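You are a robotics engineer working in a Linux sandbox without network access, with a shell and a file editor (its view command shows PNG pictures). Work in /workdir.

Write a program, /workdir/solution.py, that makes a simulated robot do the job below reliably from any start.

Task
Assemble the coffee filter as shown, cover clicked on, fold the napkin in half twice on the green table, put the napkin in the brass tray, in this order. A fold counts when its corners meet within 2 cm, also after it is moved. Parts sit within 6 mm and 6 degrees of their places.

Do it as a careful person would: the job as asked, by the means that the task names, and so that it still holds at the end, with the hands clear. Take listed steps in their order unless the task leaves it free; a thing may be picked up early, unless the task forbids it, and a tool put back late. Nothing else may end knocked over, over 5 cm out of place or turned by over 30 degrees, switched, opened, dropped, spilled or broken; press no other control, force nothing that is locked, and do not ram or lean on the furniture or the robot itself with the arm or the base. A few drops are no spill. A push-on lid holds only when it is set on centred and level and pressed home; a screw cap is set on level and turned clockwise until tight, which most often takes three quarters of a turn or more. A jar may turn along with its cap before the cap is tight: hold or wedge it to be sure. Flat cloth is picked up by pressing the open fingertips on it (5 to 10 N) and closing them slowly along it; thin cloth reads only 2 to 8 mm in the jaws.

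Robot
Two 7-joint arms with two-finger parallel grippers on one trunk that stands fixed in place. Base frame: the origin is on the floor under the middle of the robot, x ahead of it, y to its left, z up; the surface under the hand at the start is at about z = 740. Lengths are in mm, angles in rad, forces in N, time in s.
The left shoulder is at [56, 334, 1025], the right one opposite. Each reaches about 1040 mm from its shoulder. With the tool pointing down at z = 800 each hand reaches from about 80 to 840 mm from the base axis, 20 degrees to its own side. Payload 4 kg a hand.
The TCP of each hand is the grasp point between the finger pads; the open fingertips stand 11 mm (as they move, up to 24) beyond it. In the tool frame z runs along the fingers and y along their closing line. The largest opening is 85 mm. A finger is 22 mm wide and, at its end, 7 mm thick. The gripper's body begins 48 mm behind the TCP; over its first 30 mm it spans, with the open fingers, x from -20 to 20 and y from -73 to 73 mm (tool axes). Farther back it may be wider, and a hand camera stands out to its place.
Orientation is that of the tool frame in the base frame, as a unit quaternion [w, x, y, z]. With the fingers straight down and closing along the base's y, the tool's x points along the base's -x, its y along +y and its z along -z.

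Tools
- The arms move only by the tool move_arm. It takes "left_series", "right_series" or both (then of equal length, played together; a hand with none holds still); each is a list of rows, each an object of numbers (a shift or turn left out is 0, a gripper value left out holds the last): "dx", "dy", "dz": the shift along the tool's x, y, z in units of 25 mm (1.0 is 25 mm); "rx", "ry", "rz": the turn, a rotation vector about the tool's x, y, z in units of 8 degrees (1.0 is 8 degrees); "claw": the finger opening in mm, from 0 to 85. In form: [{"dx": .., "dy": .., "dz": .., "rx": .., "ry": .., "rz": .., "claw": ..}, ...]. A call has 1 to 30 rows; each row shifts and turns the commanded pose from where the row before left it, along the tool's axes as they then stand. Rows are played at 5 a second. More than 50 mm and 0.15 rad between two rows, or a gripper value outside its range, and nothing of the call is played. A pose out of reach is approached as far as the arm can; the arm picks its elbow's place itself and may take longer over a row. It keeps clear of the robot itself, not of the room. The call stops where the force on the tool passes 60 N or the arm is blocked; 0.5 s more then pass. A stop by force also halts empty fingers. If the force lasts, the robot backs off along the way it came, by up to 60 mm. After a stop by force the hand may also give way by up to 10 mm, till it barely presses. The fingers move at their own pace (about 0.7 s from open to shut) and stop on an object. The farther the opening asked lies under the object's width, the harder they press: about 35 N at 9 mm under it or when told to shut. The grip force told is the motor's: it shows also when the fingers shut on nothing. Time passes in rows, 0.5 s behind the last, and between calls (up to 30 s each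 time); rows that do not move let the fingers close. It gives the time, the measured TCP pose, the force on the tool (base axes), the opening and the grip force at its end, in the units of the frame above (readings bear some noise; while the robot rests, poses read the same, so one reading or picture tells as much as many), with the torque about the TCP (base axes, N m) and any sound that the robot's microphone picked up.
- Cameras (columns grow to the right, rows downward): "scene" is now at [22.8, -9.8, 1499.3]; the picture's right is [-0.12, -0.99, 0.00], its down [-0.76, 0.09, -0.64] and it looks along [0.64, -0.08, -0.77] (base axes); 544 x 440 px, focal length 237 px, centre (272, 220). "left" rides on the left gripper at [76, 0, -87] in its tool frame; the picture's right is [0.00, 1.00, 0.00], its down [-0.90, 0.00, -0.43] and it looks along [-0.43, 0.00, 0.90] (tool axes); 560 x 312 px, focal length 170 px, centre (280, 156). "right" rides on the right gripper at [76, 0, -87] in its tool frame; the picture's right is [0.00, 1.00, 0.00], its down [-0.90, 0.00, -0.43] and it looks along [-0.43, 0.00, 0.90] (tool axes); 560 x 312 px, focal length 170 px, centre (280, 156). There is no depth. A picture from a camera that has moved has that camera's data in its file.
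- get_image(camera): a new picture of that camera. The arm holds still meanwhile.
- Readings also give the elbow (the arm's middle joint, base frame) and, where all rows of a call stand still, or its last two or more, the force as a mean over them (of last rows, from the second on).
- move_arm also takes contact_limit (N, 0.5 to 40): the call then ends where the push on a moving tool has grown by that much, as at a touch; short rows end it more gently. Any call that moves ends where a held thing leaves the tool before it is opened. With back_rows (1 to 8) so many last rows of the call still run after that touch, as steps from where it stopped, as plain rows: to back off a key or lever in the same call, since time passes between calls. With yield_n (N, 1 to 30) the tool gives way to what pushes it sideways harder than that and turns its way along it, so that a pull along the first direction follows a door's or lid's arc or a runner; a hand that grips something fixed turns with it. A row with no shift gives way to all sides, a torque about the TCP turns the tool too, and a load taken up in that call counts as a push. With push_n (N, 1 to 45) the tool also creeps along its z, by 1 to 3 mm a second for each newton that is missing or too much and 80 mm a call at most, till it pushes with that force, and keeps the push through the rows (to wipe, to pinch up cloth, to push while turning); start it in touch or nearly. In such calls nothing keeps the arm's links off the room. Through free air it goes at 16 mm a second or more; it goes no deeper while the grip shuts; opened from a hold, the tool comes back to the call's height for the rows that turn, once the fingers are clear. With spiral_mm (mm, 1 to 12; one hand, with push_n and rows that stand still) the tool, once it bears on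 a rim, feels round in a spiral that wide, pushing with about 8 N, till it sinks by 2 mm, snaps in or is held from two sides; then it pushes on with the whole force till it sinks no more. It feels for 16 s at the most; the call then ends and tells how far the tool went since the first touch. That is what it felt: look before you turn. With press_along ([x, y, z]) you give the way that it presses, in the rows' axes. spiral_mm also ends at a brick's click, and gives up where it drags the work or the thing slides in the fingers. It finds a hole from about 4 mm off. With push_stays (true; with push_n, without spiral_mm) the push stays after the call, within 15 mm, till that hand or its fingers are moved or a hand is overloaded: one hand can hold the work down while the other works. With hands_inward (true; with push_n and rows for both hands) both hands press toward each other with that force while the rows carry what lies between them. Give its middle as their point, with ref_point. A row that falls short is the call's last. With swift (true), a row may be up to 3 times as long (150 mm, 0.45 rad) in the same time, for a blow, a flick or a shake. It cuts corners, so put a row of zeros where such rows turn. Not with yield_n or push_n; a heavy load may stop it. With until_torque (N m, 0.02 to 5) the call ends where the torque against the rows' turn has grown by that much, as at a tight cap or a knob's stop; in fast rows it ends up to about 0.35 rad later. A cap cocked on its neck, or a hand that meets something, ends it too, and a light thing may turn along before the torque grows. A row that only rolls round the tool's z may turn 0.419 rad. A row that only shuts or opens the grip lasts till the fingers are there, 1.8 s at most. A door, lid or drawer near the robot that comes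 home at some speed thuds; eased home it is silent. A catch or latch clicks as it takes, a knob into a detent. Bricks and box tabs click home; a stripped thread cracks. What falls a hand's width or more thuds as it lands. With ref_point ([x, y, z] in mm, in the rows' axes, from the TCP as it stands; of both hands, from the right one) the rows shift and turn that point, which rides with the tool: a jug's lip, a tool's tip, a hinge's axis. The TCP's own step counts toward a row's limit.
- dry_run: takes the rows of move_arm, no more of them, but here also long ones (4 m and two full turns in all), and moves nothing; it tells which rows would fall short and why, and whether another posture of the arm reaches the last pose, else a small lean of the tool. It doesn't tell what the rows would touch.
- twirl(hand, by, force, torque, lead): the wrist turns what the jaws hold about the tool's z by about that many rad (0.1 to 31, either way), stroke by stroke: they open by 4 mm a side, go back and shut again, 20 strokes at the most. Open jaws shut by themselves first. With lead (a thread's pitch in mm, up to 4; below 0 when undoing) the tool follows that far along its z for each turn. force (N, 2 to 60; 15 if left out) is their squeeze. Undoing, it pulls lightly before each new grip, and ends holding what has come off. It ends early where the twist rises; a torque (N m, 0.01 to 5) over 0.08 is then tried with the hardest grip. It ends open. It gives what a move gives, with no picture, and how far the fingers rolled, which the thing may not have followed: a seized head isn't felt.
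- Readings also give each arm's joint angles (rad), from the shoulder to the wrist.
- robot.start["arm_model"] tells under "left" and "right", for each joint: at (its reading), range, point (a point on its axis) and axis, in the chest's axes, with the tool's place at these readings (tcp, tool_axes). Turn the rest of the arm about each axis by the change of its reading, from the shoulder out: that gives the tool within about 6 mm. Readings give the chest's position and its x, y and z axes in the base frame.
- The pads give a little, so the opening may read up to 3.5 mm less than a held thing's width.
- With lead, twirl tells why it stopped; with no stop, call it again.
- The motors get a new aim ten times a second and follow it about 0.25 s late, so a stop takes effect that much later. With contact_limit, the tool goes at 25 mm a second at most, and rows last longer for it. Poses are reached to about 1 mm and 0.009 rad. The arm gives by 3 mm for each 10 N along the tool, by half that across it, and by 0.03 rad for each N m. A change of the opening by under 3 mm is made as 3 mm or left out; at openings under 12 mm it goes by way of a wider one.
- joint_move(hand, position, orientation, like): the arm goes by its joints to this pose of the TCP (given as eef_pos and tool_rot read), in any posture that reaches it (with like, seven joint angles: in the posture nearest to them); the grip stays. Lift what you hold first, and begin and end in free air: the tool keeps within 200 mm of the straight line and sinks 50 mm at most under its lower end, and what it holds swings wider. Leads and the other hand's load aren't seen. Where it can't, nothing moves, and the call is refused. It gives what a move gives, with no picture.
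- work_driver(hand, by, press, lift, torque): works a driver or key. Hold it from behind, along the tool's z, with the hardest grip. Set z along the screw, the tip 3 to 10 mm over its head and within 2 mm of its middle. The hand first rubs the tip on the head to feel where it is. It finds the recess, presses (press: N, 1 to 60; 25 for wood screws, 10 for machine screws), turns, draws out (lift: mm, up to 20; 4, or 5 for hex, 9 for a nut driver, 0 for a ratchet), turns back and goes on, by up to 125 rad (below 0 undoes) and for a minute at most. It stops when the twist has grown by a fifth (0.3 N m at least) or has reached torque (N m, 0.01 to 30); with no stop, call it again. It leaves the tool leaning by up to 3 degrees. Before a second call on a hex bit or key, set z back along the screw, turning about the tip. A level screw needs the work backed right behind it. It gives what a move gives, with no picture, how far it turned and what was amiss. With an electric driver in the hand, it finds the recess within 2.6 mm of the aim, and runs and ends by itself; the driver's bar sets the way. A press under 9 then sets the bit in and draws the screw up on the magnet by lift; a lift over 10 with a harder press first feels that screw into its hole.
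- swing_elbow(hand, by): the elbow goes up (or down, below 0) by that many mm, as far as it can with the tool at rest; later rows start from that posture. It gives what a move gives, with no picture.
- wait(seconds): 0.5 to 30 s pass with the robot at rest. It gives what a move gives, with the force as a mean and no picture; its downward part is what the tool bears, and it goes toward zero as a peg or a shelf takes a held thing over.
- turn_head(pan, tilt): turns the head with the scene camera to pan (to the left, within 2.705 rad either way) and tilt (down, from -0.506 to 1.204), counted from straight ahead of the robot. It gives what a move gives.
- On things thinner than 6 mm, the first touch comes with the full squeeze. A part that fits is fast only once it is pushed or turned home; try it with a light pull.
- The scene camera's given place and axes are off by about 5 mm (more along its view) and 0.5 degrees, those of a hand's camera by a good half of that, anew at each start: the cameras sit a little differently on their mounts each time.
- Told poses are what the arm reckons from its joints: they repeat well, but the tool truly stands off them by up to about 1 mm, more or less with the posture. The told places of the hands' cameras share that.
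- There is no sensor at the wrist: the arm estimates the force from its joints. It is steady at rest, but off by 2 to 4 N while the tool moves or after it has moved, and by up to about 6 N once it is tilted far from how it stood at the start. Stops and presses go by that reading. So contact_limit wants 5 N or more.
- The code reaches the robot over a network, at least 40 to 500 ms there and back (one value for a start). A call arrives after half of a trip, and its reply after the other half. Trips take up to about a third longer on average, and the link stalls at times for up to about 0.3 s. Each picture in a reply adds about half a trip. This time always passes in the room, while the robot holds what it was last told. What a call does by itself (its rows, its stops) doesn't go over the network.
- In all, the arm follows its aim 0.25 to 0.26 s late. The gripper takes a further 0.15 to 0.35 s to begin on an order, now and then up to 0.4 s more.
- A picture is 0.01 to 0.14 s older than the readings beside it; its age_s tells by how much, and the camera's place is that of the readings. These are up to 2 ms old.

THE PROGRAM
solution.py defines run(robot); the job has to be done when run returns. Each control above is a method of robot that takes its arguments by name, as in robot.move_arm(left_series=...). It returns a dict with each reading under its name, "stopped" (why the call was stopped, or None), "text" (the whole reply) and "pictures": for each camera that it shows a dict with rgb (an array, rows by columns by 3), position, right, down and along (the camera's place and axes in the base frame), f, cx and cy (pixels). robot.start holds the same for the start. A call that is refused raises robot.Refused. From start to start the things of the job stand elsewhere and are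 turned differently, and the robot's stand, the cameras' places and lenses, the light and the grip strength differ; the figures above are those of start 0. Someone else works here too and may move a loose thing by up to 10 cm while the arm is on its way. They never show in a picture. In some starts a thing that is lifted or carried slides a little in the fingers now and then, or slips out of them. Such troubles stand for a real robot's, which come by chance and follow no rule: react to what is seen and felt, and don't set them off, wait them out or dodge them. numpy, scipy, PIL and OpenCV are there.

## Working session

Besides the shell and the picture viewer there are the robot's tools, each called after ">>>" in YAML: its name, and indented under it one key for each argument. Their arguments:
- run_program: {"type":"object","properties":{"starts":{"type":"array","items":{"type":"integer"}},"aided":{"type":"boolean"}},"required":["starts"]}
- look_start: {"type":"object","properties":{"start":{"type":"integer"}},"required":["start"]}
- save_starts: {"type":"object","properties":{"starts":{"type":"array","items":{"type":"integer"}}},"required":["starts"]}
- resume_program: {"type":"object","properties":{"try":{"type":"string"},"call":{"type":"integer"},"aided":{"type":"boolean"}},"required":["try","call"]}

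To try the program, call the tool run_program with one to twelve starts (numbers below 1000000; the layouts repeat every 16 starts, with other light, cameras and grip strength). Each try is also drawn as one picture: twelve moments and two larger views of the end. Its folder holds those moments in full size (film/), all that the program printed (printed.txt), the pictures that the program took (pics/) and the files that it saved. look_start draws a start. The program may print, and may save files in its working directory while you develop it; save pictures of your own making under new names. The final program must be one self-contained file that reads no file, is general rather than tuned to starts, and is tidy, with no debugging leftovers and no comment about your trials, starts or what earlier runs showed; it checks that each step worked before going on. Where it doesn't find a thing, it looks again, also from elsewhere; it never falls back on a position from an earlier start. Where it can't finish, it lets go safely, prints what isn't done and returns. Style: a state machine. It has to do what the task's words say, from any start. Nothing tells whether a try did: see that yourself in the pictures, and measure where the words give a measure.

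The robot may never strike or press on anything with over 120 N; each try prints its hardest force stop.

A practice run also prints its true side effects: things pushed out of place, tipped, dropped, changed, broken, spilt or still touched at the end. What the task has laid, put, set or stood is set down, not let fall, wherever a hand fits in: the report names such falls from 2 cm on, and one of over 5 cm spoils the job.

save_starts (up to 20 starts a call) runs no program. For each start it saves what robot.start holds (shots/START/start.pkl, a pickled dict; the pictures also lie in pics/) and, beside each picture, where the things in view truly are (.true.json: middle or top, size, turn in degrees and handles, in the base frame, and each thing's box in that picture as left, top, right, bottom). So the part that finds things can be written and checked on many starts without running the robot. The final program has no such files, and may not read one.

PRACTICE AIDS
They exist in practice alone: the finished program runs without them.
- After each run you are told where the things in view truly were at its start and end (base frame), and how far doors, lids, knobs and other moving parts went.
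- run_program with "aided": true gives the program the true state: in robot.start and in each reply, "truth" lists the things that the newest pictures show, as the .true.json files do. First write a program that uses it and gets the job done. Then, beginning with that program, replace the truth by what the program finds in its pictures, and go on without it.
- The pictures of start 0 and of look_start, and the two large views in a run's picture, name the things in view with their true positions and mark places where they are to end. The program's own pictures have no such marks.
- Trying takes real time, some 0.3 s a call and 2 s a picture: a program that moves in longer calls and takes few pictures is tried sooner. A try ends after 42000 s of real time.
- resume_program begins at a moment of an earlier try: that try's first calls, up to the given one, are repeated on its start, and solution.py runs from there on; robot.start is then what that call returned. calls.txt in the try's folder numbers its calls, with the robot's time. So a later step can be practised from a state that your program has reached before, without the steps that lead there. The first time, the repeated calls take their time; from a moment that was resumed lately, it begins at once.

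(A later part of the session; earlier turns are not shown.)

```bash
cd /workdir && ls src dev && wc -l src/*.py && cat dev/dev.sh && cat dev/x2.py && cat dev/hook.py
```

```text
dev:
c1.py
cl.py
dev.sh
e1.py
e10.py
e11.py
e12.py
e13.py
e14.py
e15.py
e16.py
e17.py
e18.py
e19.py
e2.py
e20.py
e21.py
e22.py
e23.py
e24.py
e25.py
e26.py
e3.py
e4.py
e5.py
e6.py
e7.py
e8.py
e9.py
five.sh
hook.py
ld.py
lib0.py
lib1.py
mesh.py
mk.sh
mock.py
nap.sh
plan.py
rect.py
res.sh
sheet.py
sum.py
truth.py
which.py
x1.py
x2.py

src:
10_base.py
20_view.py
30_find.py
35_cloth.py
40_room.py
50_job.py
60_filter.py
70_fold.py
80_napkin.py
90_run.py
  248 src/10_base.py
  144 src/20_view.py
  164 src/30_find.py
   48 src/35_cloth.py
   65 src/40_room.py
   88 src/50_job.py
  265 src/60_filter.py
  185 src/70_fold.py
  202 src/80_napkin.py
   32 src/90_run.py
 1441 total
#!/bin/bash
cd /workdir; cat src/*.py dev/hook.py > solution.py; [ -n "$1" ] && cat dev/$1.py >> solution.py; python -m py_compile solution.py

import os as _os
_S = int(_os.getcwd().split('start')[-1]) if 'start' in _os.getcwd() else 0
_V = {16: (-33, 32, 20), 17: (-33, 32, 20), 18: (-33, 32, 20), 19: (-33, 32, 20), 20: (-37, 25, 20), 23: (-37, 25, 20), 24: (-33, 32, 0), 25: (-33, 32, 20), 26: (-37, 25, 0), 28: (-33, 32, 0), 29: (-37, 25, 20), 30: (-33, 32, 20)}
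TURNED, PITCH, SAG = _V.get(_S, (-33, 32, 20))
log('VARIANT', TURNED, PITCH, SAG)


# ---- dev only
import pickle as _pickle
_log = open('log.txt', 'w')
TRUTH = {}
import builtins
def log(*a): builtins.print(*a, file=_log, flush=True)
class Spy:
    def __init__(s, robot):
        s.r = robot; s.start = robot.start; s.Refused = robot.Refused; s.n = 0; s.last = robot.start; s.note(robot.start)
    def note(s, rep):
        for t in rep.get('truth') or []: TRUTH[t['name']] = t
        if 'left_eef_pos' in rep: s.last = rep
    def __getattr__(s, name):
        f = getattr(s.r, name)
        def call(**kw):
            import sys
            fr = sys._getframe(1); who = []
            while fr and len(who) < 6: who.append(f'{fr.f_code.co_name}:{fr.f_lineno}'); fr = fr.f_back
            who = [w for w in who if w.split(':')[0] not in ('play', 'move', 'shift', 'claw', 'look', 'travel')][:2]
            rep = f(**kw); s.n += 1; s.note(rep)
            if name == 'get_image':
                _pickle.dump(dict(pic=rep['pictures'][kw['camera']], cam=kw['camera'], who=who, truth=dict(TRUTH), last={k: v for k, v in s.last.items() if k not in ('pictures', 'left', 'right', 'scene')}), open(f'p{s.n:03d}.pkl', 'wb'))
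                cv2.imwrite(f'p{s.n:03d}.png', rep['pictures'][kw['camera']]['rgb'][..., ::-1]); log(f'#{s.n} PIC', kw['camera'], *who)
            else:
                hands = [h for h in HANDS if h + '_series' in kw]
                log(f'#{s.n}', name, rep.get('time'), *who, {k: v for k, v in kw.items() if 'series' not in k} or '', *[f"{h[0]} {rep[h + '_eef_pos']} F{rep[h + '_force']} w{rep[h + '_grip_width']} g{rep[h + '_grip_force']}" for h in hands if h + '_eef_pos' in rep])
                for l in rep['text'].split('\n'):
                    if l and not l.startswith(('time', 'left_', 'right_', 'chest', 'head', 'left joints', 'right joints')): log('    |', l[:220])
            return rep
        return call
NAME = dict(saucer='drip saucer', pot='filter pot', chamber='coffee chamber', plunger='plunger', cover='filter cover')
def cmp(tag, part, p):
    t = TRUTH.get(NAME[part.name])
    log('CMP', tag, part.name, None if p is None else np.round(p[:2] - t['centre'][:2], 1) if t else np.round(p, 1), t and t['foot_top_z'], t and t['tilt'])
def held(part, pose):
    t = TRUTH.get(NAME[part.name])
    if t: log('HELD', part.name, np.round(pose.R.T @ (np.array(t['centre']) - pose.p), 1), t['tilt'])

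def fmt(o): return ' | '.join(' '.join(str(int(round(x))) for x in q) for q in o)
def nap(job, corner=None, guess=None, points=None, angle=None, tray=False):
    import sys
    if 'napkin' not in TRUTH: return
    fr = sys._getframe(1); who = []
    while fr and len(who) < 3: who.append(f'{fr.f_code.co_name}:{fr.f_lineno}'); fr = fr.f_back
    O = np.array(TRUTH['napkin']['own_corners']); sp = int(max(norm(p - q) for p in O for q in O)); who = [w for w in who if not w.startswith(('check_hold', 'carry_end', 'corner_near'))][0]
    if points:
        c = O.mean(0); a = heading(O[2] + O[3] - O[0] - O[1]); log('NAP', who, 'pinch uv', fmt([((points[h] - c) @ turn(Z, a))[:2] for h in HANDS]), 'angle err %.1f' % (angle - a))
    elif tray:
        t = TRUTH['brass tray']; log('NAP END', fmt((O - at(t['centre'], 0)) @ turn(Z, (t['yaw'] + 45) % 90 - 45)), 'spread', sp, 'top', TRUTH['napkin']['top_z'] - 740)
    elif corner is not None:
        log('NAP', who, 'in seen frame', fmt((O - corner.p) @ corner.R), 'seen', fmt([corner.p[:2] - [job.room.edge, 0]]), 'ang %.0f' % heading(corner.R[:, 0]), 'vs guess', guess and fmt([((corner.p - guess.p) @ guess.R)[:2]]), 'spread', sp)
    else:
        log('NAP', who, 'w', [job.arms.opening(h) for h in HANDS], fmt(O - at([job.room.edge, 0], 0)), 'spread', sp)

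RESUME = None
def dump(job, name):
    d = {k: v for k, v in job.__dict__.items() if k not in ('robot', 'arms', 'room') and not callable(v)}
    with np.printoptions(precision=6, suppress=True, threshold=9999):
        open(f'state_{job.robot.n:03d}_{name}.txt', 'w').write(repr(dict(name=name, d=d, aim=job.arms.aim, room=job.room and job.room.__dict__)))
def run(robot):
    import traceback, functools
    job = Job(Spy(robot))
    def wrap(cls, f):
        @functools.wraps(f)
        def g(self): dump(self, f.__name__); return f(self)
        setattr(cls, f.__name__, g)
    if not hasattr(Job, 'wrapped'):
        Job.wrapped = True
        for n in 'find_napkin pinch_napkin lay_strip turn_strip grip_strip double_strip draw_pack grip_pack carry_pack'.split():
            if hasattr(NapkinStates, n): wrap(NapkinStates, getattr(NapkinStates, n))
    if RESUME:
        r = eval(RESUME, dict(globals(), array=np.array, float32=np.float32)); job.__dict__.update(r['d']); job.arms.aim = r['aim']
        job.room = Room(0); job.room.__dict__.update(r['room']); job.survey = getattr(job, r['name']); job.robot.get_image(camera='scene')
        exec(globals().get('AFTER', ''), globals(), dict(job=job))
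    try: job.run()
    except Exception: log(traceback.format_exc()); print('CRASH', traceback.format_exc().strip().split('\n')[-1])
_print = builtins.print
def print(*a): _print(*a); log('PRINT', *a)
```

```bash
cd /workdir && cat src/10_base.py src/20_view.py
```

```text
"""Assemble the coffee filter, fold the napkin twice and put it in the brass tray.

The job is a state machine (class Job).  Lengths are in mm, in the robot's base frame.
"""
import re
from collections import namedtuple
from functools import cached_property
from itertools import product

import cv2
import numpy as np
from scipy import ndimage
from scipy.optimize import least_squares, minimize
from scipy.spatial.transform import Rotation

TABLE = 740.0
BEAM = 135.0  # the front of the beam that the arms stand on
HANDS = ('left', 'right')
SIDE = {'left': 1, 'right': -1}
SHOULDER = {hand: np.array([57.0, 334.0 * SIDE[hand], 1025.0]) for hand in HANDS}
X, Y, Z = np.eye(3)
DOWN = np.diag([-1.0, 1.0, -1.0])
TRAY = 240.0  # the tray's side
HALF = 171.5  # half the napkin's side
INSET = 22.0  # how far inside its sides it is pinched


class Trouble(Exception):
    """A step did not go as planned."""


class Slipped(Trouble):
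    """The held thing has left the fingers."""


# ---------------------------------------------------------------- geometry

Pose = namedtuple('Pose', 'p R claw', defaults=(None,))


def turn(axis, degrees):
    return Rotation.from_rotvec(np.radians(degrees) * np.asarray(axis, float)).as_matrix()


def rotvec(R):
    return Rotation.from_matrix(R).as_rotvec()


def norm(v):
    return np.linalg.norm(v, axis=-1)


def unit(v):
    return v / np.linalg.norm(v)


def at(p, height):
    """The point this high over the table, straight over or under p."""
    return np.array([p[0], p[1], TABLE + height])


def flat(v):
    return np.array([v[0], v[1], 0.0])


def heading(v):
    return np.degrees(np.arctan2(v[1], v[0]))


def down(yaw, tilt=0.0):
    """Fingers down, turned by yaw; tilt leans the wrist toward the camera's side."""
    return turn(Z, yaw) @ turn(Y, -tilt) @ DOWN


def tip_length(claw):
    """How far the fingertips stand beyond the TCP at this opening."""
    return 11 + 57.15 * (np.cos(np.arcsin(claw / 114.3 - 0.092)) - 0.759)


def tip_pose(tip, R, claw=None):
    """The pose that has the shut fingertips at tip."""
    return Pose(tip - R[:, 2] * tip_length(0), R, claw)


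def tip_of(pose):
    return pose.p + pose.R[:, 2] * tip_length(0)


def lower_tip_pose(tip, R, claw):
    """The pose of a leaning hand that has its lower fingertip at tip."""
    upward = R[:, 1] * np.sign(R[2, 1])
    return Pose(tip + upward * claw / 2 - R[:, 2] * tip_length(claw), R, claw)


def raised(pose, by):
    return pose._replace(p=pose.p + by * Z)


def yaw_and_lean(R):
    """Split an orientation into its turn about the vertical and its lean."""
    axis = np.cross(-Z, R[:, 2])
    lean = axis / max(norm(axis), 1e-9) * np.degrees(np.arccos(np.clip(-R[2, 2], -1, 1)))
    return heading(-(turn(-lean, 1) @ R)[:, 0]), lean


def blend(a, b, t):
    R = a.R @ Rotation.from_rotvec(rotvec(a.R.T @ b.R) * t).as_matrix()
    return Pose(a.p + (b.p - a.p) * t, R, b.claw)


def between(poses, count=3):
    """The poses and some more on the way from each to the next."""
    return poses[:1] + [blend(a, b, (i + 1) / count) for a, b in zip(poses, poses[1:]) for i in range(count)]


def carried(pose, old, new):
    """The pose, taken along by a frame that goes from old to new."""
    R = new.R @ old.R.T
    return Pose(new.p + R @ (pose.p - old.p), R @ pose.R, pose.claw)


# ---------------------------------------------------------------- arms

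class Arms:
    """Moves the hands along poses and keeps track of what they were last told."""

    def __init__(self, robot):
        self.robot = robot
        self.last = robot.start
        self.aim = {hand: self.pose(hand) for hand in HANDS}
        self.clicks = 0
        self.slack = 4.0  # by how much a hand may fall short of a pose

    def pose(self, hand):
        w, x, y, z = self.last[hand + '_tool_rot']
        return Pose(np.array(self.last[hand + '_eef_pos'], float), Rotation.from_quat([x, y, z, w]).as_matrix())

    def opening(self, hand):
        return self.last[hand + '_grip_width']

    def rows(self, hand, poses):
        rows, before = [], self.aim[hand]
        for pose in poses:
            shift = before.R.T @ (pose.p - before.p) / 25
            roll = np.degrees(rotvec(before.R.T @ pose.R)) / 8
            row = dict(zip(('dx', 'dy', 'dz', 'rx', 'ry', 'rz'), map(float, [*shift, *roll])))
            if pose.claw is not None:
                row['claw'] = float(pose.claw)
            rows.append(row)
            before = pose
        return rows

    def subdivided(self, ways, step):
        """The ways with poses put in between, so that each is one row from the last."""
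        series = {hand: [] for hand in ways}
        before = self.aim
        for goals in zip(*ways.values()):
            goals = dict(zip(ways, goals))
            count = max(max(norm(goal.p - before[hand].p) / step, norm(rotvec(before[hand].R.T @ goal.R)) / 0.14, 1)
                        for hand, goal in goals.items())
            count = int(np.ceil(count - 1e-6))
            for hand, goal in goals.items():
                series[hand] += [blend(before[hand], goal, (i + 1) / count) for i in range(count)]
            before = goals
        return series

    def move(self, step=40.0, **given):
        """Lead each hand named through its poses, in step.  True if it ended at a touch."""
        ways = self.subdivided({hand: given.pop(hand) for hand in HANDS if hand in given}, step)
        for _ in range(20):
            played = self.play({hand: poses[:30] for hand, poses in ways.items()}, given)
            ways = self.subdivided({hand: poses[played:] for hand, poses in ways.items()}, 49)
            if self.last['stopped'] or not all(ways.values()):
                return bool(self.last['stopped'])
        raise Trouble('a pose is out of reach')

    def play(self, series, options):
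        """Make one call of these poses, and tell how many of them were played."""
        rows = {hand + '_series': self.rows(hand, poses) for hand, poses in series.items()}
        self.last = self.robot.move_arm(**rows, **options)
        text, stopped = self.last['text'], self.last['stopped']
        self.clicks += 'heard' in text and ('snap' in text or 'click' in text)
        short = re.search(r'out of reach.*?row (\d+)', text)
        played = int(short[1]) if short else len(next(iter(series.values())))
        miss = 0
        for hand, poses in series.items():
            now, goal = self.pose(hand), poses[:played][-1]
            self.aim[hand] = Pose(goal.p, goal.R)
            miss = max(miss, norm(goal.p - now.p), 100 * norm(rotvec(goal.R.T @ now.R)))
            if stopped or short or 'push_n' in options:
                nearest = min(poses, key=lambda pose: norm(pose.p - now.p))
                self.aim[hand] = Pose(now.p, nearest.R if norm(rotvec(nearest.R.T @ now.R)) < 0.03 else now.R)
        if stopped and 'left the tool' in text:
            raise Slipped('it slipped from the fingers')
        if short and miss > self.slack:
            raise Trouble('a pose is out of reach')
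        if stopped and 'contact_limit' not in options:
            raise Trouble('the arm was stopped')
        return played

    def take_posture(self, hand, angles):
        """Bring the arm's joints near these angles while the hand ends where it is."""
        if np.abs(np.subtract(self.last[hand + '_joint angles'], angles)).max() > 1:
            self.last = self.robot.joint_move(hand=hand, position=self.last[hand + '_eef_pos'],
                                              orientation=self.last[hand + '_tool_rot'], like=angles)
            self.aim[hand] = self.pose(hand)

    def shift(self, hand, by, claw=None, **options):
        return self.move(**{hand: [Pose(self.aim[hand].p + by, self.aim[hand].R, claw)]}, **options)

    def claw(self, hand, opening, rows=3):
        self.move(**{hand: [self.aim[hand]._replace(claw=opening)] * rows})

    def resync(self, hand):
        """In free air the hand stands where it was told, so the reading corrects the bookkeeping."""
        now = self.pose(hand)
        if norm(now.p - self.aim[hand].p) > 2.5 or norm(rotvec(now.R.T @ self.aim[hand].R)) > 0.02:
            self.aim[hand] = now

    def route(self, hand, goal, count=12, start=None):
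        """Poses on the straight line to goal that turn the wrist the way its range allows."""
        start = start or self.aim[hand]
        (yaw0, lean0), (yaw1, lean1) = yaw_and_lean(start.R), yaw_and_lean(goal.R)
        wrist = np.degrees(self.last[hand + '_joint angles'][6])
        guess = heading(start.p - SHOULDER[hand]) + 180 - SIDE[hand] * wrist
        yaw0 += 360 * np.round((guess - yaw0) / 360)
        bearing = heading(goal.p - SHOULDER[hand])
        yaw1 = bearing + (yaw1 - bearing) % 360
        return [Pose(start.p + (goal.p - start.p) * t, turn(lean0 + (lean1 - lean0) * t, 1) @ down(yaw0 + (yaw1 - yaw0) * t),
                     goal.claw) for t in np.linspace(0, 1, count + 1)[1:]]

    def travel(self, **goals):
        """Take the hands named through free air to their goals."""
        for hand in goals:
            self.resync(hand)
        count = 1
        for hand, goal in goals.items():
            way = [self.aim[hand]] + self.route(hand, goal)
            swing = sum(norm(rotvec(a.R.T @ b.R)) for a, b in zip(way, way[1:]))
            count = max(count, int(np.ceil(max(swing / 0.135, norm(goal.p - way[0].p) / 45))))
        self.move(step=48, **{hand: self.route(hand, goal, count) for hand, goal in goals.items()})

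    def settle(self, hand, goal):
        """Go to goal and take out what the readings show to be left."""
        self.move(**{hand: [goal]})
        miss = goal.p - self.pose(hand).p
        if norm(miss[:2]) > 1.1:
            self.shift(hand, 0.8 * miss)


# ---------------------------------------------------------------- pictures

class Chart:
    """A square map of a level plane; rows run along x, columns along y."""

    def __init__(self, centre, half, cell=1.0, height=0.0):
        self.cell = cell
        self.corner = at(centre, height) - [half, half, 0]
        index = np.arange(int(2 * half / cell) + 1)
        self.points = self.place(np.stack(np.meshgrid(index, index, indexing='ij'), -1))

    def place(self, index):
        index = np.asarray(index, float)
        return self.corner + self.cell * (index[..., :1] * X + index[..., 1:] * Y)


def gripper_pieces(claw):
    """Corner points, in the tool's frame, of convex pieces that cover the gripper."""
    tip, half = tip_length(claw), claw / 2
    knuckle = [(20, half + 25, tip - 45), (20, half - 1, tip - 45)]
    finger = [(12, half - 1, tip + 1), (12, half + 11, tip + 1), *knuckle]
    link = [*knuckle, (20, 0.2 * claw + 58, -80), (20, 5, -80)]
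    body = [(38, 0, -72), (30, 30, -72), (20, 0, -52), (20, 25, -52)]
    return [np.array([(x * front, y * side, z) for x, y, z in piece for front in (1, -1)])
            for piece in (finger, link, body) for side in (1, -1)]


class View:
    """A picture with its camera's place, corrected by the error of the camera's mount."""

    def __init__(self, camera, picture, mount, hand=None):
        self.camera, self.picture, self.hand = camera, picture, hand
        self.rgb = picture['rgb'].astype(np.float32)
        self.focal, self.centre = picture['f'], np.array([picture['cx'], picture['cy']], float)
        self.remount(mount)

    def remount(self, mount):
        axes = np.array([self.picture[name] for name in ('right', 'down', 'along')], float).T
        self.place = np.array(self.picture['position'], float) + axes @ mount[:3]
        self.axes = Rotation.from_matrix(axes).as_matrix() @ turn(mount[3:], 1)

    def project(self, points):
        local = (points - self.place) @ self.axes
        return self.centre + self.focal * local[..., :2] / np.maximum(local[..., 2:], 1e-3)

    def ground(self, pixels, height=0.0):
        """Where the rays through these pixels meet the level plane at this height."""
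        slope = (pixels - self.centre) / self.focal
        rays = slope @ self.axes[:, :2].T + self.axes[:, 2]
        return self.place + rays * (TABLE + height - self.place[2]) / np.minimum(rays[..., 2:], -1e-3)

    def sample(self, image, points, outside=0.0):
        pixels = np.clip(self.project(points) - 0.5, -9, 9000).astype(np.float32)
        sheet = pixels.reshape(-1, pixels.shape[-2], 2)
        values = cv2.remap(np.asarray(image, np.float32), sheet, None, cv2.INTER_LINEAR, borderValue=outside)
        return values.reshape(pixels.shape[:-1] + image.shape[2:])

    @cached_property
    def clear(self):
        """The pixels that the camera's own gripper does not hide."""
        clear = np.ones(self.rgb.shape[:2], np.uint8)
        for piece in gripper_pieces(self.hand.claw) if self.hand else ():
            pixels = self.project(self.hand.p + piece @ self.hand.R.T)
            cv2.fillConvexPoly(clear, cv2.convexHull(pixels.astype(np.int32)), 0)
        return clear > 0

    @cached_property
    def levels(self):
        return np.log(cv2.GaussianBlur(self.rgb, (0, 0), 0.6) + 4)

    @cached_property
    def tints(self):
        """Redness, blueness and brightness of each pixel, as logarithms relative to the table's colour."""
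        level = self.levels
        tints = np.dstack([level[..., 0] - level[..., 1], level[..., 2] - level[..., 1], level[..., 1]])
        ground = self.ground(np.dstack(np.indices(tints.shape[:2])[::-1]) + 0.5)
        near = (np.abs(ground[..., 0] - 570) < 330) & (np.abs(ground[..., 1]) < 620) & self.clear
        chosen = near & (tints[..., 2] > np.log(30))
        green = chosen & (tints[..., 0] < np.percentile(tints[chosen][:, 0], 8) + 0.07)
        return tints - np.median(tints[green], axis=0)


def largest(mask):
    """The largest connected part of a mask, without holes."""
    labels, count = ndimage.label(mask)
    if not count:
        return mask
    return ndimage.binary_fill_holes(labels == 1 + np.argmax(np.bincount(labels.ravel())[1:]))


def disc(radius):
    size = 2 * int(round(radius)) + 1
    return cv2.getStructuringElement(cv2.MORPH_ELLIPSE, (size, size))


def ramp(value, low, high):
    return np.clip((value - low) / (high - low), 0, 1)


def cloth_mask(view, chart):
    """Where the chart shows the napkin: its red squares and the pale stripes between and beside them."""
    red, blue, _ = np.moveaxis(view.sample(view.tints, chart.points), -1, 0)
    squares = ((red > 0.7) & (blue > -0.3)).astype(np.uint8)
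    body = largest(cv2.morphologyEx(squares, cv2.MORPH_CLOSE, disc(14 / chart.cell)) > 0)
    around = cv2.dilate(body.astype(np.uint8), disc(12 / chart.cell)) > 0
    return largest(body | (around & (red > 0.28) & (blue > -0.3)))


def calibrate(views, centre):
    """The errors of the cameras' mounts that make all views of the flat napkin agree."""
    chart = Chart(centre, 190, height=1)
    maps = [view.sample(np.log(view.rgb[..., 1] + 8), chart.points) for view in views]
    masks = [cloth_mask(view, chart) & (view.sample(view.clear, chart.points) > 0.9) for view in views]
    pairs = []
    for i, j in zip(*np.triu_indices(len(views), 1)):
        both = ndimage.binary_erosion(masks[i] & masks[j], iterations=20)
        for row, column in 44 + 21 * np.argwhere(both[44:-44:21, 44:-44:21]):
            patch = maps[i][row - 22:row + 23, column - 22:column + 23]
            score = cv2.matchTemplate(maps[j][row - 38:row + 39, column - 38:column + 39], patch, cv2.TM_CCOEFF_NORMED)
            peak = np.array(np.unravel_index(np.argmax(score), score.shape))
            if score.max() > 0.6 and 0 < peak.min() and peak.max() < 32:
                around = score[peak[0] - 1:peak[0] + 2, peak[1] - 1:peak[1] + 2]
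                fine = [(a - c) / (2 * (a + c - 2 * b)) for a, b, c in (around[:, 1], around[1])]
                spots = chart.place([(row, column), (row, column) + peak - 16 + fine])
                pairs.append([i, j, *views[i].project(spots[0]), *views[j].project(spots[1])])
    pairs = np.array(pairs).reshape(-1, 6)
    cameras = sorted({view.camera for view in views})
    usual = np.array([[3, 3, 4, 0.3, 0.3, 0.3]]) * [[1.8 if camera == 'scene' else 1] for camera in cameras]

    def misfit(errors):
        mounts = dict(zip(cameras, errors.reshape(-1, 6) * usual))
        gaps = np.zeros((len(pairs), 3))
        for k, view in enumerate(views):
            view.remount(mounts[view.camera])
            gaps[pairs[:, 0] == k] += view.ground(pairs[pairs[:, 0] == k, 2:4], 1)
            gaps[pairs[:, 1] == k] -= view.ground(pairs[pairs[:, 1] == k, 4:6], 1)
        return np.concatenate([gaps[:, :2].ravel(), errors])

    fit = least_squares(misfit, np.zeros(usual.size), loss='soft_l1')
    if len(pairs) < 100 or np.median(np.abs(misfit(fit.x))) > 0.6:
        raise Trouble('the pictures of the napkin do not agree')
    return dict(zip(cameras, fit.x.reshape(-1, 6) * usual))
```

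```bash
cd /workdir && cat src/70_fold.py src/80_napkin.py src/90_run.py
```

```text
# ---------------------------------------------------------------- the ways of the folds
#
# First fold: the napkin is pinched at both ends of its midline and lifted, so that its halves hang side by side.
# It is laid down as a strip, which is then turned till its left open corner stands over the table's edge.
# Second fold: the right hand takes that corner by its faces, the left keeps the end of the first fold; the strip
# is laid out anew and doubled.  The pack is drawn to the edge, taken by all four corners and carried to the tray.

LAID, TURNED, DOUBLED = -90.0, -33.0, -15.0  # headings of the strip's long open side
OVERHANG = {'strip': 28.0, 'pack': 28.0}
FINAL = (1, 6)
SAG = 20.0
PINCH, JAWS = 44.0, 60.0  # openings before a pinch and before a grip by the faces
PITCH = 32.0  # the right hand's pitch while the strip hangs from it


def frame(corner, angle):
    """The folded napkin's frame: at its open corner, x along the long open side, y toward the first fold."""
    return Pose(at(corner, 0), turn(Z, angle))


def spot(origin, along, across, height=0.0):
    return origin.p + origin.R @ [along, across, height]


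def shifted(origin, along, across, height=0.0):
    return Pose(spot(origin, along, across, height), origin.R)


def border(origin, length):
    """Points around a napkin that is folded to this length."""
    steps = np.linspace(0, 1, 9)
    return np.array([spot(origin, length * a, HALF * b, 2) for t in steps for a, b in ((t, 0), (t, 1), (0, t), (1, t))])


def leaning(lean, yaw=0.0):
    """Fingers pointing down and to the left, one above the other."""
    return turn(Z, yaw) @ turn(X, lean) @ down(180)


def pinch_pose(hand, point, angle, height):
    return Pose(at(point, height + tip_length(PINCH)), down(angle + 90 * SIDE[hand]), PINCH)


def laying_poses(hand, laid, lean, span=2 * (HALF - INSET)):
    """From hanging the napkin beyond the table's edge to laying it down as a strip, fold last."""
    along, lean, last = (31, 15, 20) if hand == 'left' else (31 + span, lean, 25)
    way = ((-29, 185, 0), (-29, 115, 0), (26, 80, 0.5), (108, 38, 1), (142, last, 1))
    return [tip_pose(spot(laid, along, across, height), turn(Y, lean * share) @ down(90 * SIDE[hand]))
            for across, height, share in way]


def withdrawn(pose):
    return pose._replace(p=pose.p - 25 * pose.R[:, 2])


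def pin_pose(strip, height):
    """The right hand with its fingertips on the far end of the strip."""
    return Pose(spot(strip, 314, 44, height + tip_length(50)), strip.R @ down(-25), 50)


def entry_poses(corner, edge, what):
    """From above a corner that stands over the table's edge to having the lower finger under it."""
    deep, aside = (15, 60) if what == 'strip' else (19, 48)
    tip = np.array([min(corner[0] + OVERHANG[what] - 15, edge - 14), corner[1] + deep, 0])
    way = ((aside, 60, 30), (aside, 20, 33), (aside - 4, -24, 38), (0, -24, 41), (0, 6, 45))
    return [lower_tip_pose(at(tip - back * Y, height), leaning(lean), JAWS) for back, height, lean in way]


def spreading_frames(turned, doubled):
    """The way of the held end while the strip is lifted, hung beyond the table's edge and laid out from there.

    With each frame goes how far the hands are then set for hanging cloth, from 0 to 1.
    """
    hanging = frame([max(doubled.p[0] - 50, BEAM + 5), doubled.p[1]], 0)
    lifting, laying = ((10, 60, 0), (60, 200, 0.5), (50, 345, 1)), ((30, 215, 1), (220, 125, 0.6), (240, 115, 0.5))
    return ([(shifted(turned, along, 0, height), share) for along, height, share in lifting]
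            + [(raised(hanging, height), 1) for height in (345, 335, 240)]
            + [(shifted(doubled, along, 0, height), share) for along, height, share in laying])


def doubling_frames(bottom):
    """The way of the held end back over the lying end, whose open corner is bottom."""
    way = ((160, 135, 0.5), (100, 115, 0.4), (33, 50, 0), (5, 16, 0), (0, 8, 0))
    return [(shifted(bottom, along + FINAL[0], FINAL[1], height), share) for along, height, share in way]


def holding_poses(hands, turned, frames):
    """The ways of both hands, which took hold of the turned strip, while its end goes through these frames.

    For hanging cloth the left hand sinks, as it holds further in, and the right hand pitches, so that the two
    layers do not bend round its finger and shift.
    """
    ways = {hand: [] for hand in HANDS}
    for to, share in frames:
        left, right = (carried(hands[hand], turned, to) for hand in HANDS)
        ways['left'].append(raised(left, -SAG * min(2 * share, 1)))
        ways['right'].append(tip_pose(tip_of(right), turn(to.R[:, 1], share * PITCH) @ right.R))
    return ways


def drag_poses(pack, goal, height=0.0):
    """Where the lower fingertip begins and ends to draw the pack to goal without turning it."""
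    start = spot(pack, HALF / 2, HALF / 2, height) + 50 * unit(goal - pack.p)
    return [lower_tip_pose(tip, leaning(45, 20), 30) for tip in (start, start + goal - pack.p)]


def tray_poses(tray, angle, leans):
    """The right hand's way while it lowers the hanging pack along the tray's diagonal, its sides at this heading."""
    diagonal = turn(Z, angle + 45) @ X
    way = ((150, 269, 0), (150, 239, 0), (100, 194, 0.3), (-60, 54, 1), (-95, 36, 1))
    return [tip_pose(at(tray + along * diagonal, height), leaning(np.interp(share, (0, 1), leans), angle - DOUBLED))
            for along, height, share in way]


def release_poses(pose, lift):
    """The leaning right hand opens a little and draws its lower finger out from under the cloth."""
    tip, back = tip_of(pose), -unit(flat(pose.R[:, 2]))
    return [lower_tip_pose(point, pose.R, 16) for point in [tip] * 4 + [tip + 38 * back, tip + 42 * back + lift * Z]]


def crowding(room, left=(), right=(), cloth=(), claw=20, ignore=()):
    """A measure of how near these poses and this cloth come to the things on the table and to the arms' limits."""
    margins = [room.gap(np.concatenate(cloth), 0) + 10] if len(cloth) else []
    for hand, poses in (('left', left), ('right', right)):
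        if poses:
            margins += [room.clearance(poses, claw, ignore), reach_margin(hand, poses) + 10]
    return sum(max(25 - margin, 0) ** 2 for margin in margins)


def held_poses(laid, turned):
    """The hands on the turned strip, as if its held end lay flat on the table."""
    left = carried(laying_poses('left', laid, 0)[-1], laid, turned)
    right = tip_pose(turned.p + [OVERHANG['strip'] - 15, 15, 0], leaning(45))
    return {'left': raised(left, -16), 'right': right}


def plan_strip(room, y):
    """Where to lay the strip and where to turn it to, and the right hand's lean as it lays it."""
    options = []
    for y_turned in np.arange(y - 200, y + 260, 15):
        turned = frame([room.edge - OVERHANG['strip'], y_turned], TURNED)
        entry = crowding(room, right=entry_poses(turned.p, room.edge, 'strip'), claw=JAWS)
        for offset in (74, 45, 105):
            laid = frame([room.edge + 4, y_turned + offset], LAID)
            frames = between([laid, turned], 2)
            left = laying_poses('left', laid, 0)
            cost = entry + crowding(room, left + [carried(left[-1], laid, to) for to in frames],
                                    [pin_pose(to, 0) for to in frames], [border(to, 2 * HALF) for to in frames])
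            cost += abs(offset - 74) + abs(laid.p[1] - HALF - y) / 10
            for lean in (45, 40, 35, 30, 25):
                right = laying_poses('right', laid, lean)
                options.append((cost + crowding(room, right=right + [withdrawn(right[-1])]) + 8 * (45 - lean), lean, laid, turned))
    log('plan strip', min(option[0] for option in options))
    return min(options, key=lambda option: option[0])[1:]


def plan_pack(room, hands, turned):
    """Where to lay the strip out for the second fold, and where to draw the pack's corner over the edge."""
    lasts = [at([room.edge - OVERHANG['pack'], y], 0) for y in np.arange(turned.p[1] - 260, turned.p[1] + 200, 15)]
    entries = [crowding(room, right=entry_poses(last, room.edge, 'pack'), claw=JAWS,
                        cloth=[border(frame(last, DOUBLED), HALF)]) for last in lasts]
    options = []
    for y in np.arange(turned.p[1] - 200, turned.p[1] + 50, 15):
        doubled = frame([room.edge - 40, y], DOUBLED)
        pack = shifted(doubled, 85, 35)
        ways = holding_poses(hands, turned, spreading_frames(turned, doubled)[2:] + doubling_frames(pack))
        cost = crowding(room, between(ways['left'], 2), between(ways['right'], 2), [border(shifted(pack, -20, 0), HALF + 40)], 8)
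        options += [(cost + entry + abs(pack.p[1] - 40 - last[1]) + abs(y + 40 - turned.p[1]) / 10, doubled, last)
                    for last, entry in zip(lasts, entries)]
    log('plan pack', min(option[0] for option in options))
    return min(options, key=lambda option: option[0])[1:]


def plan_tray(room, tray, angle):
    """The best way to lay the pack into the tray."""
    options = []
    for quarter, skew, leans in product((0, -90, 90), (0, -6, 6, -12, 12), product((45, 35, 25), (45, 38, 31))):
        way = tray_poses(tray, angle + quarter + skew, leans)
        cost = crowding(room, right=way + release_poses(way[-1], 60)[3:], claw=16, ignore=['tray'])
        options.append((cost + 5 * abs(skew) + abs(quarter) / 3 + 2 * (45 - leans[0]) + 5 * (45 - leans[1]), way))
        if options[-1][0] == min(o[0] for o in options): best = (round(options[-1][0]), quarter, skew, leans)
    log('plan tray', best)
    return min(options, key=lambda option: option[0])[1]


class NapkinStates(FilterStates):
    """The states that fold the napkin twice and put it in the tray."""

    def __init__(self, robot):
        super().__init__(robot)
        self.tray = self.tray_angle = None
        self.angle = 0.0
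        self.lean = self.laid = self.turned = self.last = None
        self.corner = None
        self.hands = {}

    def check_hold(self, *hands):
        nap(self)
        for hand in hands:
            if self.arms.opening(hand) < 0.8:
                raise Slipped(f'the napkin is not in the {hand} hand')

    def corner_near(self, camera, guess, sides=(60, 60), rough=False):
        outline = cloth_outline(self.look(camera), guess.p, 170)
        corner = fit_corner(outline, guess, (70, 90), 60) if rough else guess
        corner = corner and fit_corner(outline, Pose(corner.p, guess.R), sides)
        nap(self, corner, guess)
        if corner is None:
            raise Trouble("the napkin's corner is not where it should be")
        return corner

    def locate_tray(self):
        (self.tray, self.tray_angle), view = self.look_around(lambda view: find_tray(view, self.room.edge), 'tray')
        self.room.put_tray(self.tray, self.tray_angle)

    def find_napkin(self):
        """Clear the view, and look where the tray and the napkin lie."""
        self.arms.slack = 20
        self.park(*HANDS)
        self.locate_tray()
        (self.napkin, self.angle, sides), _ = self.look_around(lambda view: find_cloth(view, self.room.edge), 'napkin')
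        log('cloth', self.napkin, self.angle, sides)
        return self.pinch_napkin

    def pinch_napkin(self):
        """Pinch the open napkin at both ends of its midline."""
        arms, middle, angle = self.arms, self.napkin, self.angle
        points = {hand: middle + turn(Z, angle) @ Y * SIDE[hand] * (HALF - INSET) for hand in HANDS}
        arms.travel(**{hand: pinch_pose(hand, points[hand], angle, 170) for hand in HANDS})
        for _ in range(3):
            arms.move(**{hand: [pinch_pose(hand, points[hand], angle, 18)] for hand in HANDS})
            before = points
            points = {hand: pinch_point(cloth_outline(self.look(hand), middle, 260), middle, turn(Z, angle) @ Y * SIDE[hand])
                      for hand in HANDS}
            if any(point is None for point in points.values()):
                raise Trouble('the napkin is not where it was')
            middle, angle = (points['left'] + points['right']) / 2, heading(points['left'] - points['right']) - 90.9
            nap(self, points=points, angle=angle)
            if max(norm(points[hand] - before[hand]) for hand in HANDS) < 12:
                break
        arms.move(**{hand: [pinch_pose(hand, points[hand], angle, height) for height in (13.5, 6.5, 3)] for hand in HANDS})
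        openings = [PINCH] * 3 + list(np.linspace(PINCH, 13, 7)[1:]) + [0]
        arms.move(**{hand: [arms.aim[hand]._replace(claw=claw) for claw in openings] for hand in HANDS}, push_n=8)
        self.check_hold(*HANDS)
        self.napkin, self.angle = middle, angle
        return self.lay_strip

    def lay_strip(self):
        """Lift the napkin till its halves hang side by side, and lay it down folded, wiping it over the table's edge."""
        arms = self.arms
        self.lean, self.laid, self.turned = plan_strip(self.room, self.napkin[1])
        arms.move(**{hand: [Pose(at(arms.aim[hand].p, 70), arms.aim[hand].R)] for hand in HANDS}, step=25)
        for hand in HANDS:
            arms.resync(hand)
        self.check_hold(*HANDS)
        span = norm(arms.aim['left'].p - arms.aim['right'].p)
        back = turn(Z, self.angle) @ X * (self.room.edge - 25 - self.napkin[0])
        ways = {}
        for hand in HANDS:
            top = arms.aim[hand]._replace(p=at(arms.aim[hand].p, 204))
            ways[hand] = [top, top._replace(p=top.p + back + 5 * Z), *laying_poses(hand, self.laid, self.lean, span)]
        arms.move(**{hand: way[:4] for hand, way in ways.items()}, step=25)
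        self.check_hold(*HANDS)
        arms.move(**{hand: way[4:] for hand, way in ways.items()}, step=20)
        self.check_hold(*HANDS)
        arms.claw('right', 20)
        arms.move(right=[withdrawn(arms.aim['right'])], step=25)
        self.corner = self.laid
        return self.turn_strip

    def turn_strip(self):
        """Slide the strip round, held by the left hand and pinned by the right, till its corner is over the edge."""
        arms, now = self.arms, self.corner
        self.go('right', pin_pose(now, 45), lowest=60)
        arms.move(right=[pin_pose(now, height) for height in (13, 6, 3)])
        arms.move(right=[arms.aim['right']] * 3, push_n=7)
        count = int(norm(pin_pose(now, 0).p - pin_pose(self.turned, 0).p) / 11) + 3
        frames = [blend(now, self.turned, (1 - np.cos(t)) / 2) for t in np.linspace(0, np.pi, count + 1)[1:]]
        arms.move(**{hand: [carried(arms.aim[hand], now, to) for to in frames] for hand in HANDS})
        arms.shift('right', 20 * Z, step=20)
        self.go('right', entry_poses(self.turned.p, self.room.edge, 'strip')[0])
        self.corner = self.corner_near('right', self.turned, (110, 100))
        if abs(self.corner.p[0] - self.turned.p[0] + 2) > 7:
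            return self.turn_strip
        return self.grip_strip

    def grip_faces(self, what):
        """Bring the lower finger under the overhanging corner, lift it a little and shut the upper finger on it."""
        arms = self.arms
        *way, under, lifted = entry_poses(self.corner.p, self.room.edge, what)
        arms.move(right=way)
        arms.move(right=[under], step=20)
        arms.move(right=[lifted], step=6)
        tip = lifted.p + lifted.R @ [0, -np.sign(lifted.R[2, 1]) * JAWS / 2, tip_length(JAWS)]
        shut = lower_tip_pose(tip, lifted.R, 2)._replace(claw=0)
        arms.move(right=[lower_tip_pose(tip, lifted.R, claw) for claw in (50, 40, 31, 22, 13)] + [shut] * 4)
        self.check_hold('right')
        self.look('right')

    def let_go(self, lift):
        self.arms.move(right=release_poses(self.arms.aim['right'], lift), step=12)

    def carry_end(self, frames):
        self.arms.move(**holding_poses(self.hands, self.turned, frames), step=25)
        self.check_hold(*HANDS)

    def grip_strip(self):
        """Take both layers of the strip's open corner."""
        self.grip_faces('strip')
        self.turned = frame(self.corner.p, TURNED)
        self.hands = {hand: raised(self.arms.aim[hand], -by) for hand, by in (('left', 16), ('right', 6))}
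        return self.double_strip

    def double_strip(self):
        """Lay the strip out anew by its held end, and bring that end back onto the other."""
        arms = self.arms
        doubled, self.last = plan_pack(self.room, self.hands, self.turned)
        frames = spreading_frames(self.turned, doubled)
        self.carry_end(frames[:1])
        self.look('scene')
        self.carry_end(frames[1:4])
        self.look('scene')
        self.carry_end(frames[4:6])
        self.carry_end(frames[6:])
        bottom = self.corner_near('scene', frame(doubled.p + [52, 20, 0], DOUBLED - 3), rough=True)
        self.carry_end(doubling_frames(frame(bottom.p, DOUBLED))[:2])
        bottom = self.corner_near('scene', shifted(bottom, 10, 0))
        self.carry_end(doubling_frames(frame(bottom.p, DOUBLED))[2:3])
        bottom = self.corner_near('scene', shifted(bottom, 5, 0), (40, 90))
        self.carry_end(doubling_frames(frame(bottom.p, DOUBLED))[3:])
        self.let_go(20)
        arms.claw('left', 20, rows=1)
        arms.shift('left', 40 * Z, step=20)
        self.park('left')
        self.corner = bottom
        return self.draw_pack

    def draw_pack(self):
        """Press a fingertip on the pack and draw it till its open corner stands over the table's edge."""
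        arms = self.arms
        self.go('right', lower_tip_pose(spot(self.corner, 0, -20, 70), leaning(25, 20), 30), lowest=70)
        pack = self.corner_near('right', self.corner)
        self.look('scene')
        start, end = drag_poses(pack, self.last)
        arms.move(right=[raised(start, 45), raised(start, 15)], step=25)
        if not arms.move(right=[raised(start, -3)], step=4, contact_limit=6):
            raise Trouble('the pack was not felt')
        arms.move(right=[end._replace(p=at(end.p, arms.aim['right'].p[2] - TABLE))], step=8)
        arms.shift('right', 30 * Z, step=15)
        self.corner = pack._replace(p=self.last)
        return self.grip_pack

    def grip_pack(self):
        """Take all four layers of the pack's open corner."""
        self.go('right', entry_poses(self.corner.p, self.room.edge, 'pack')[0], lowest=70)
        nap(self, self.corner)
        self.look('right')
        self.grip_faces('pack')
        return self.carry_pack

    def carry_pack(self):
        """Lift the pack by its corner, lower it along the tray's diagonal and let go."""
        arms, start = self.arms, self.arms.aim['right']
        inward = self.corner.R @ [1, 1, 0]
        way = [start._replace(p=start.p + by * inward + height * Z) for by, height in ((10, 50), (35, 95), (80, 170), (100, 260))]
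        arms.move(right=way[:2], step=25)
        self.look('scene')
        arms.move(right=way[2:], step=25)
        self.check_hold('right')
        for _ in range(3):
            way = plan_tray(self.room, self.tray, self.tray_angle)
            arms.move(right=way[:1], step=30)
            self.check_hold('right')
            tray, angle = find_tray(self.look('scene'), self.room.edge) or (self.tray, self.tray_angle)
            log('tray again', tray - self.tray, angle - self.tray_angle)
            if norm(tray - self.tray) < 15 and abs((angle - self.tray_angle + 45) % 90 - 45) < 8:
                break
            self.tray, self.tray_angle = tray, angle
            self.room.put_tray(tray, angle)
        arms.move(right=way[1:], step=20)
        self.check_hold('right')
        self.let_go(60)
        self.park('right')
        self.look('scene')
        nap(self, tray=True)


class Job(NapkinStates):
    """Runs the states; after trouble it goes on from the state that looks things over anew."""

    def run(self):
        state, setbacks = self.survey, 0
        while state:
            try:
                state = state()
            except (Trouble, self.robot.Refused) as trouble:
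                print(f'{state.__name__}: {trouble}')
                if isinstance(trouble, Slipped):
                    self.held = None
                setbacks += 1
                state = self.recovery(state) if setbacks <= 20 else self.give_up()

    def recovery(self, state):
        if state == self.survey:
            return self.survey
        return self.take_stock if hasattr(FilterStates, state.__name__) else self.find_napkin if state in (self.find_napkin, self.pinch_napkin) else None

    def give_up(self):
        try:
            self.set_down()
        except (Trouble, self.robot.Refused):
            pass
        print('not done')


def run(robot):
    Job(robot).run()
```

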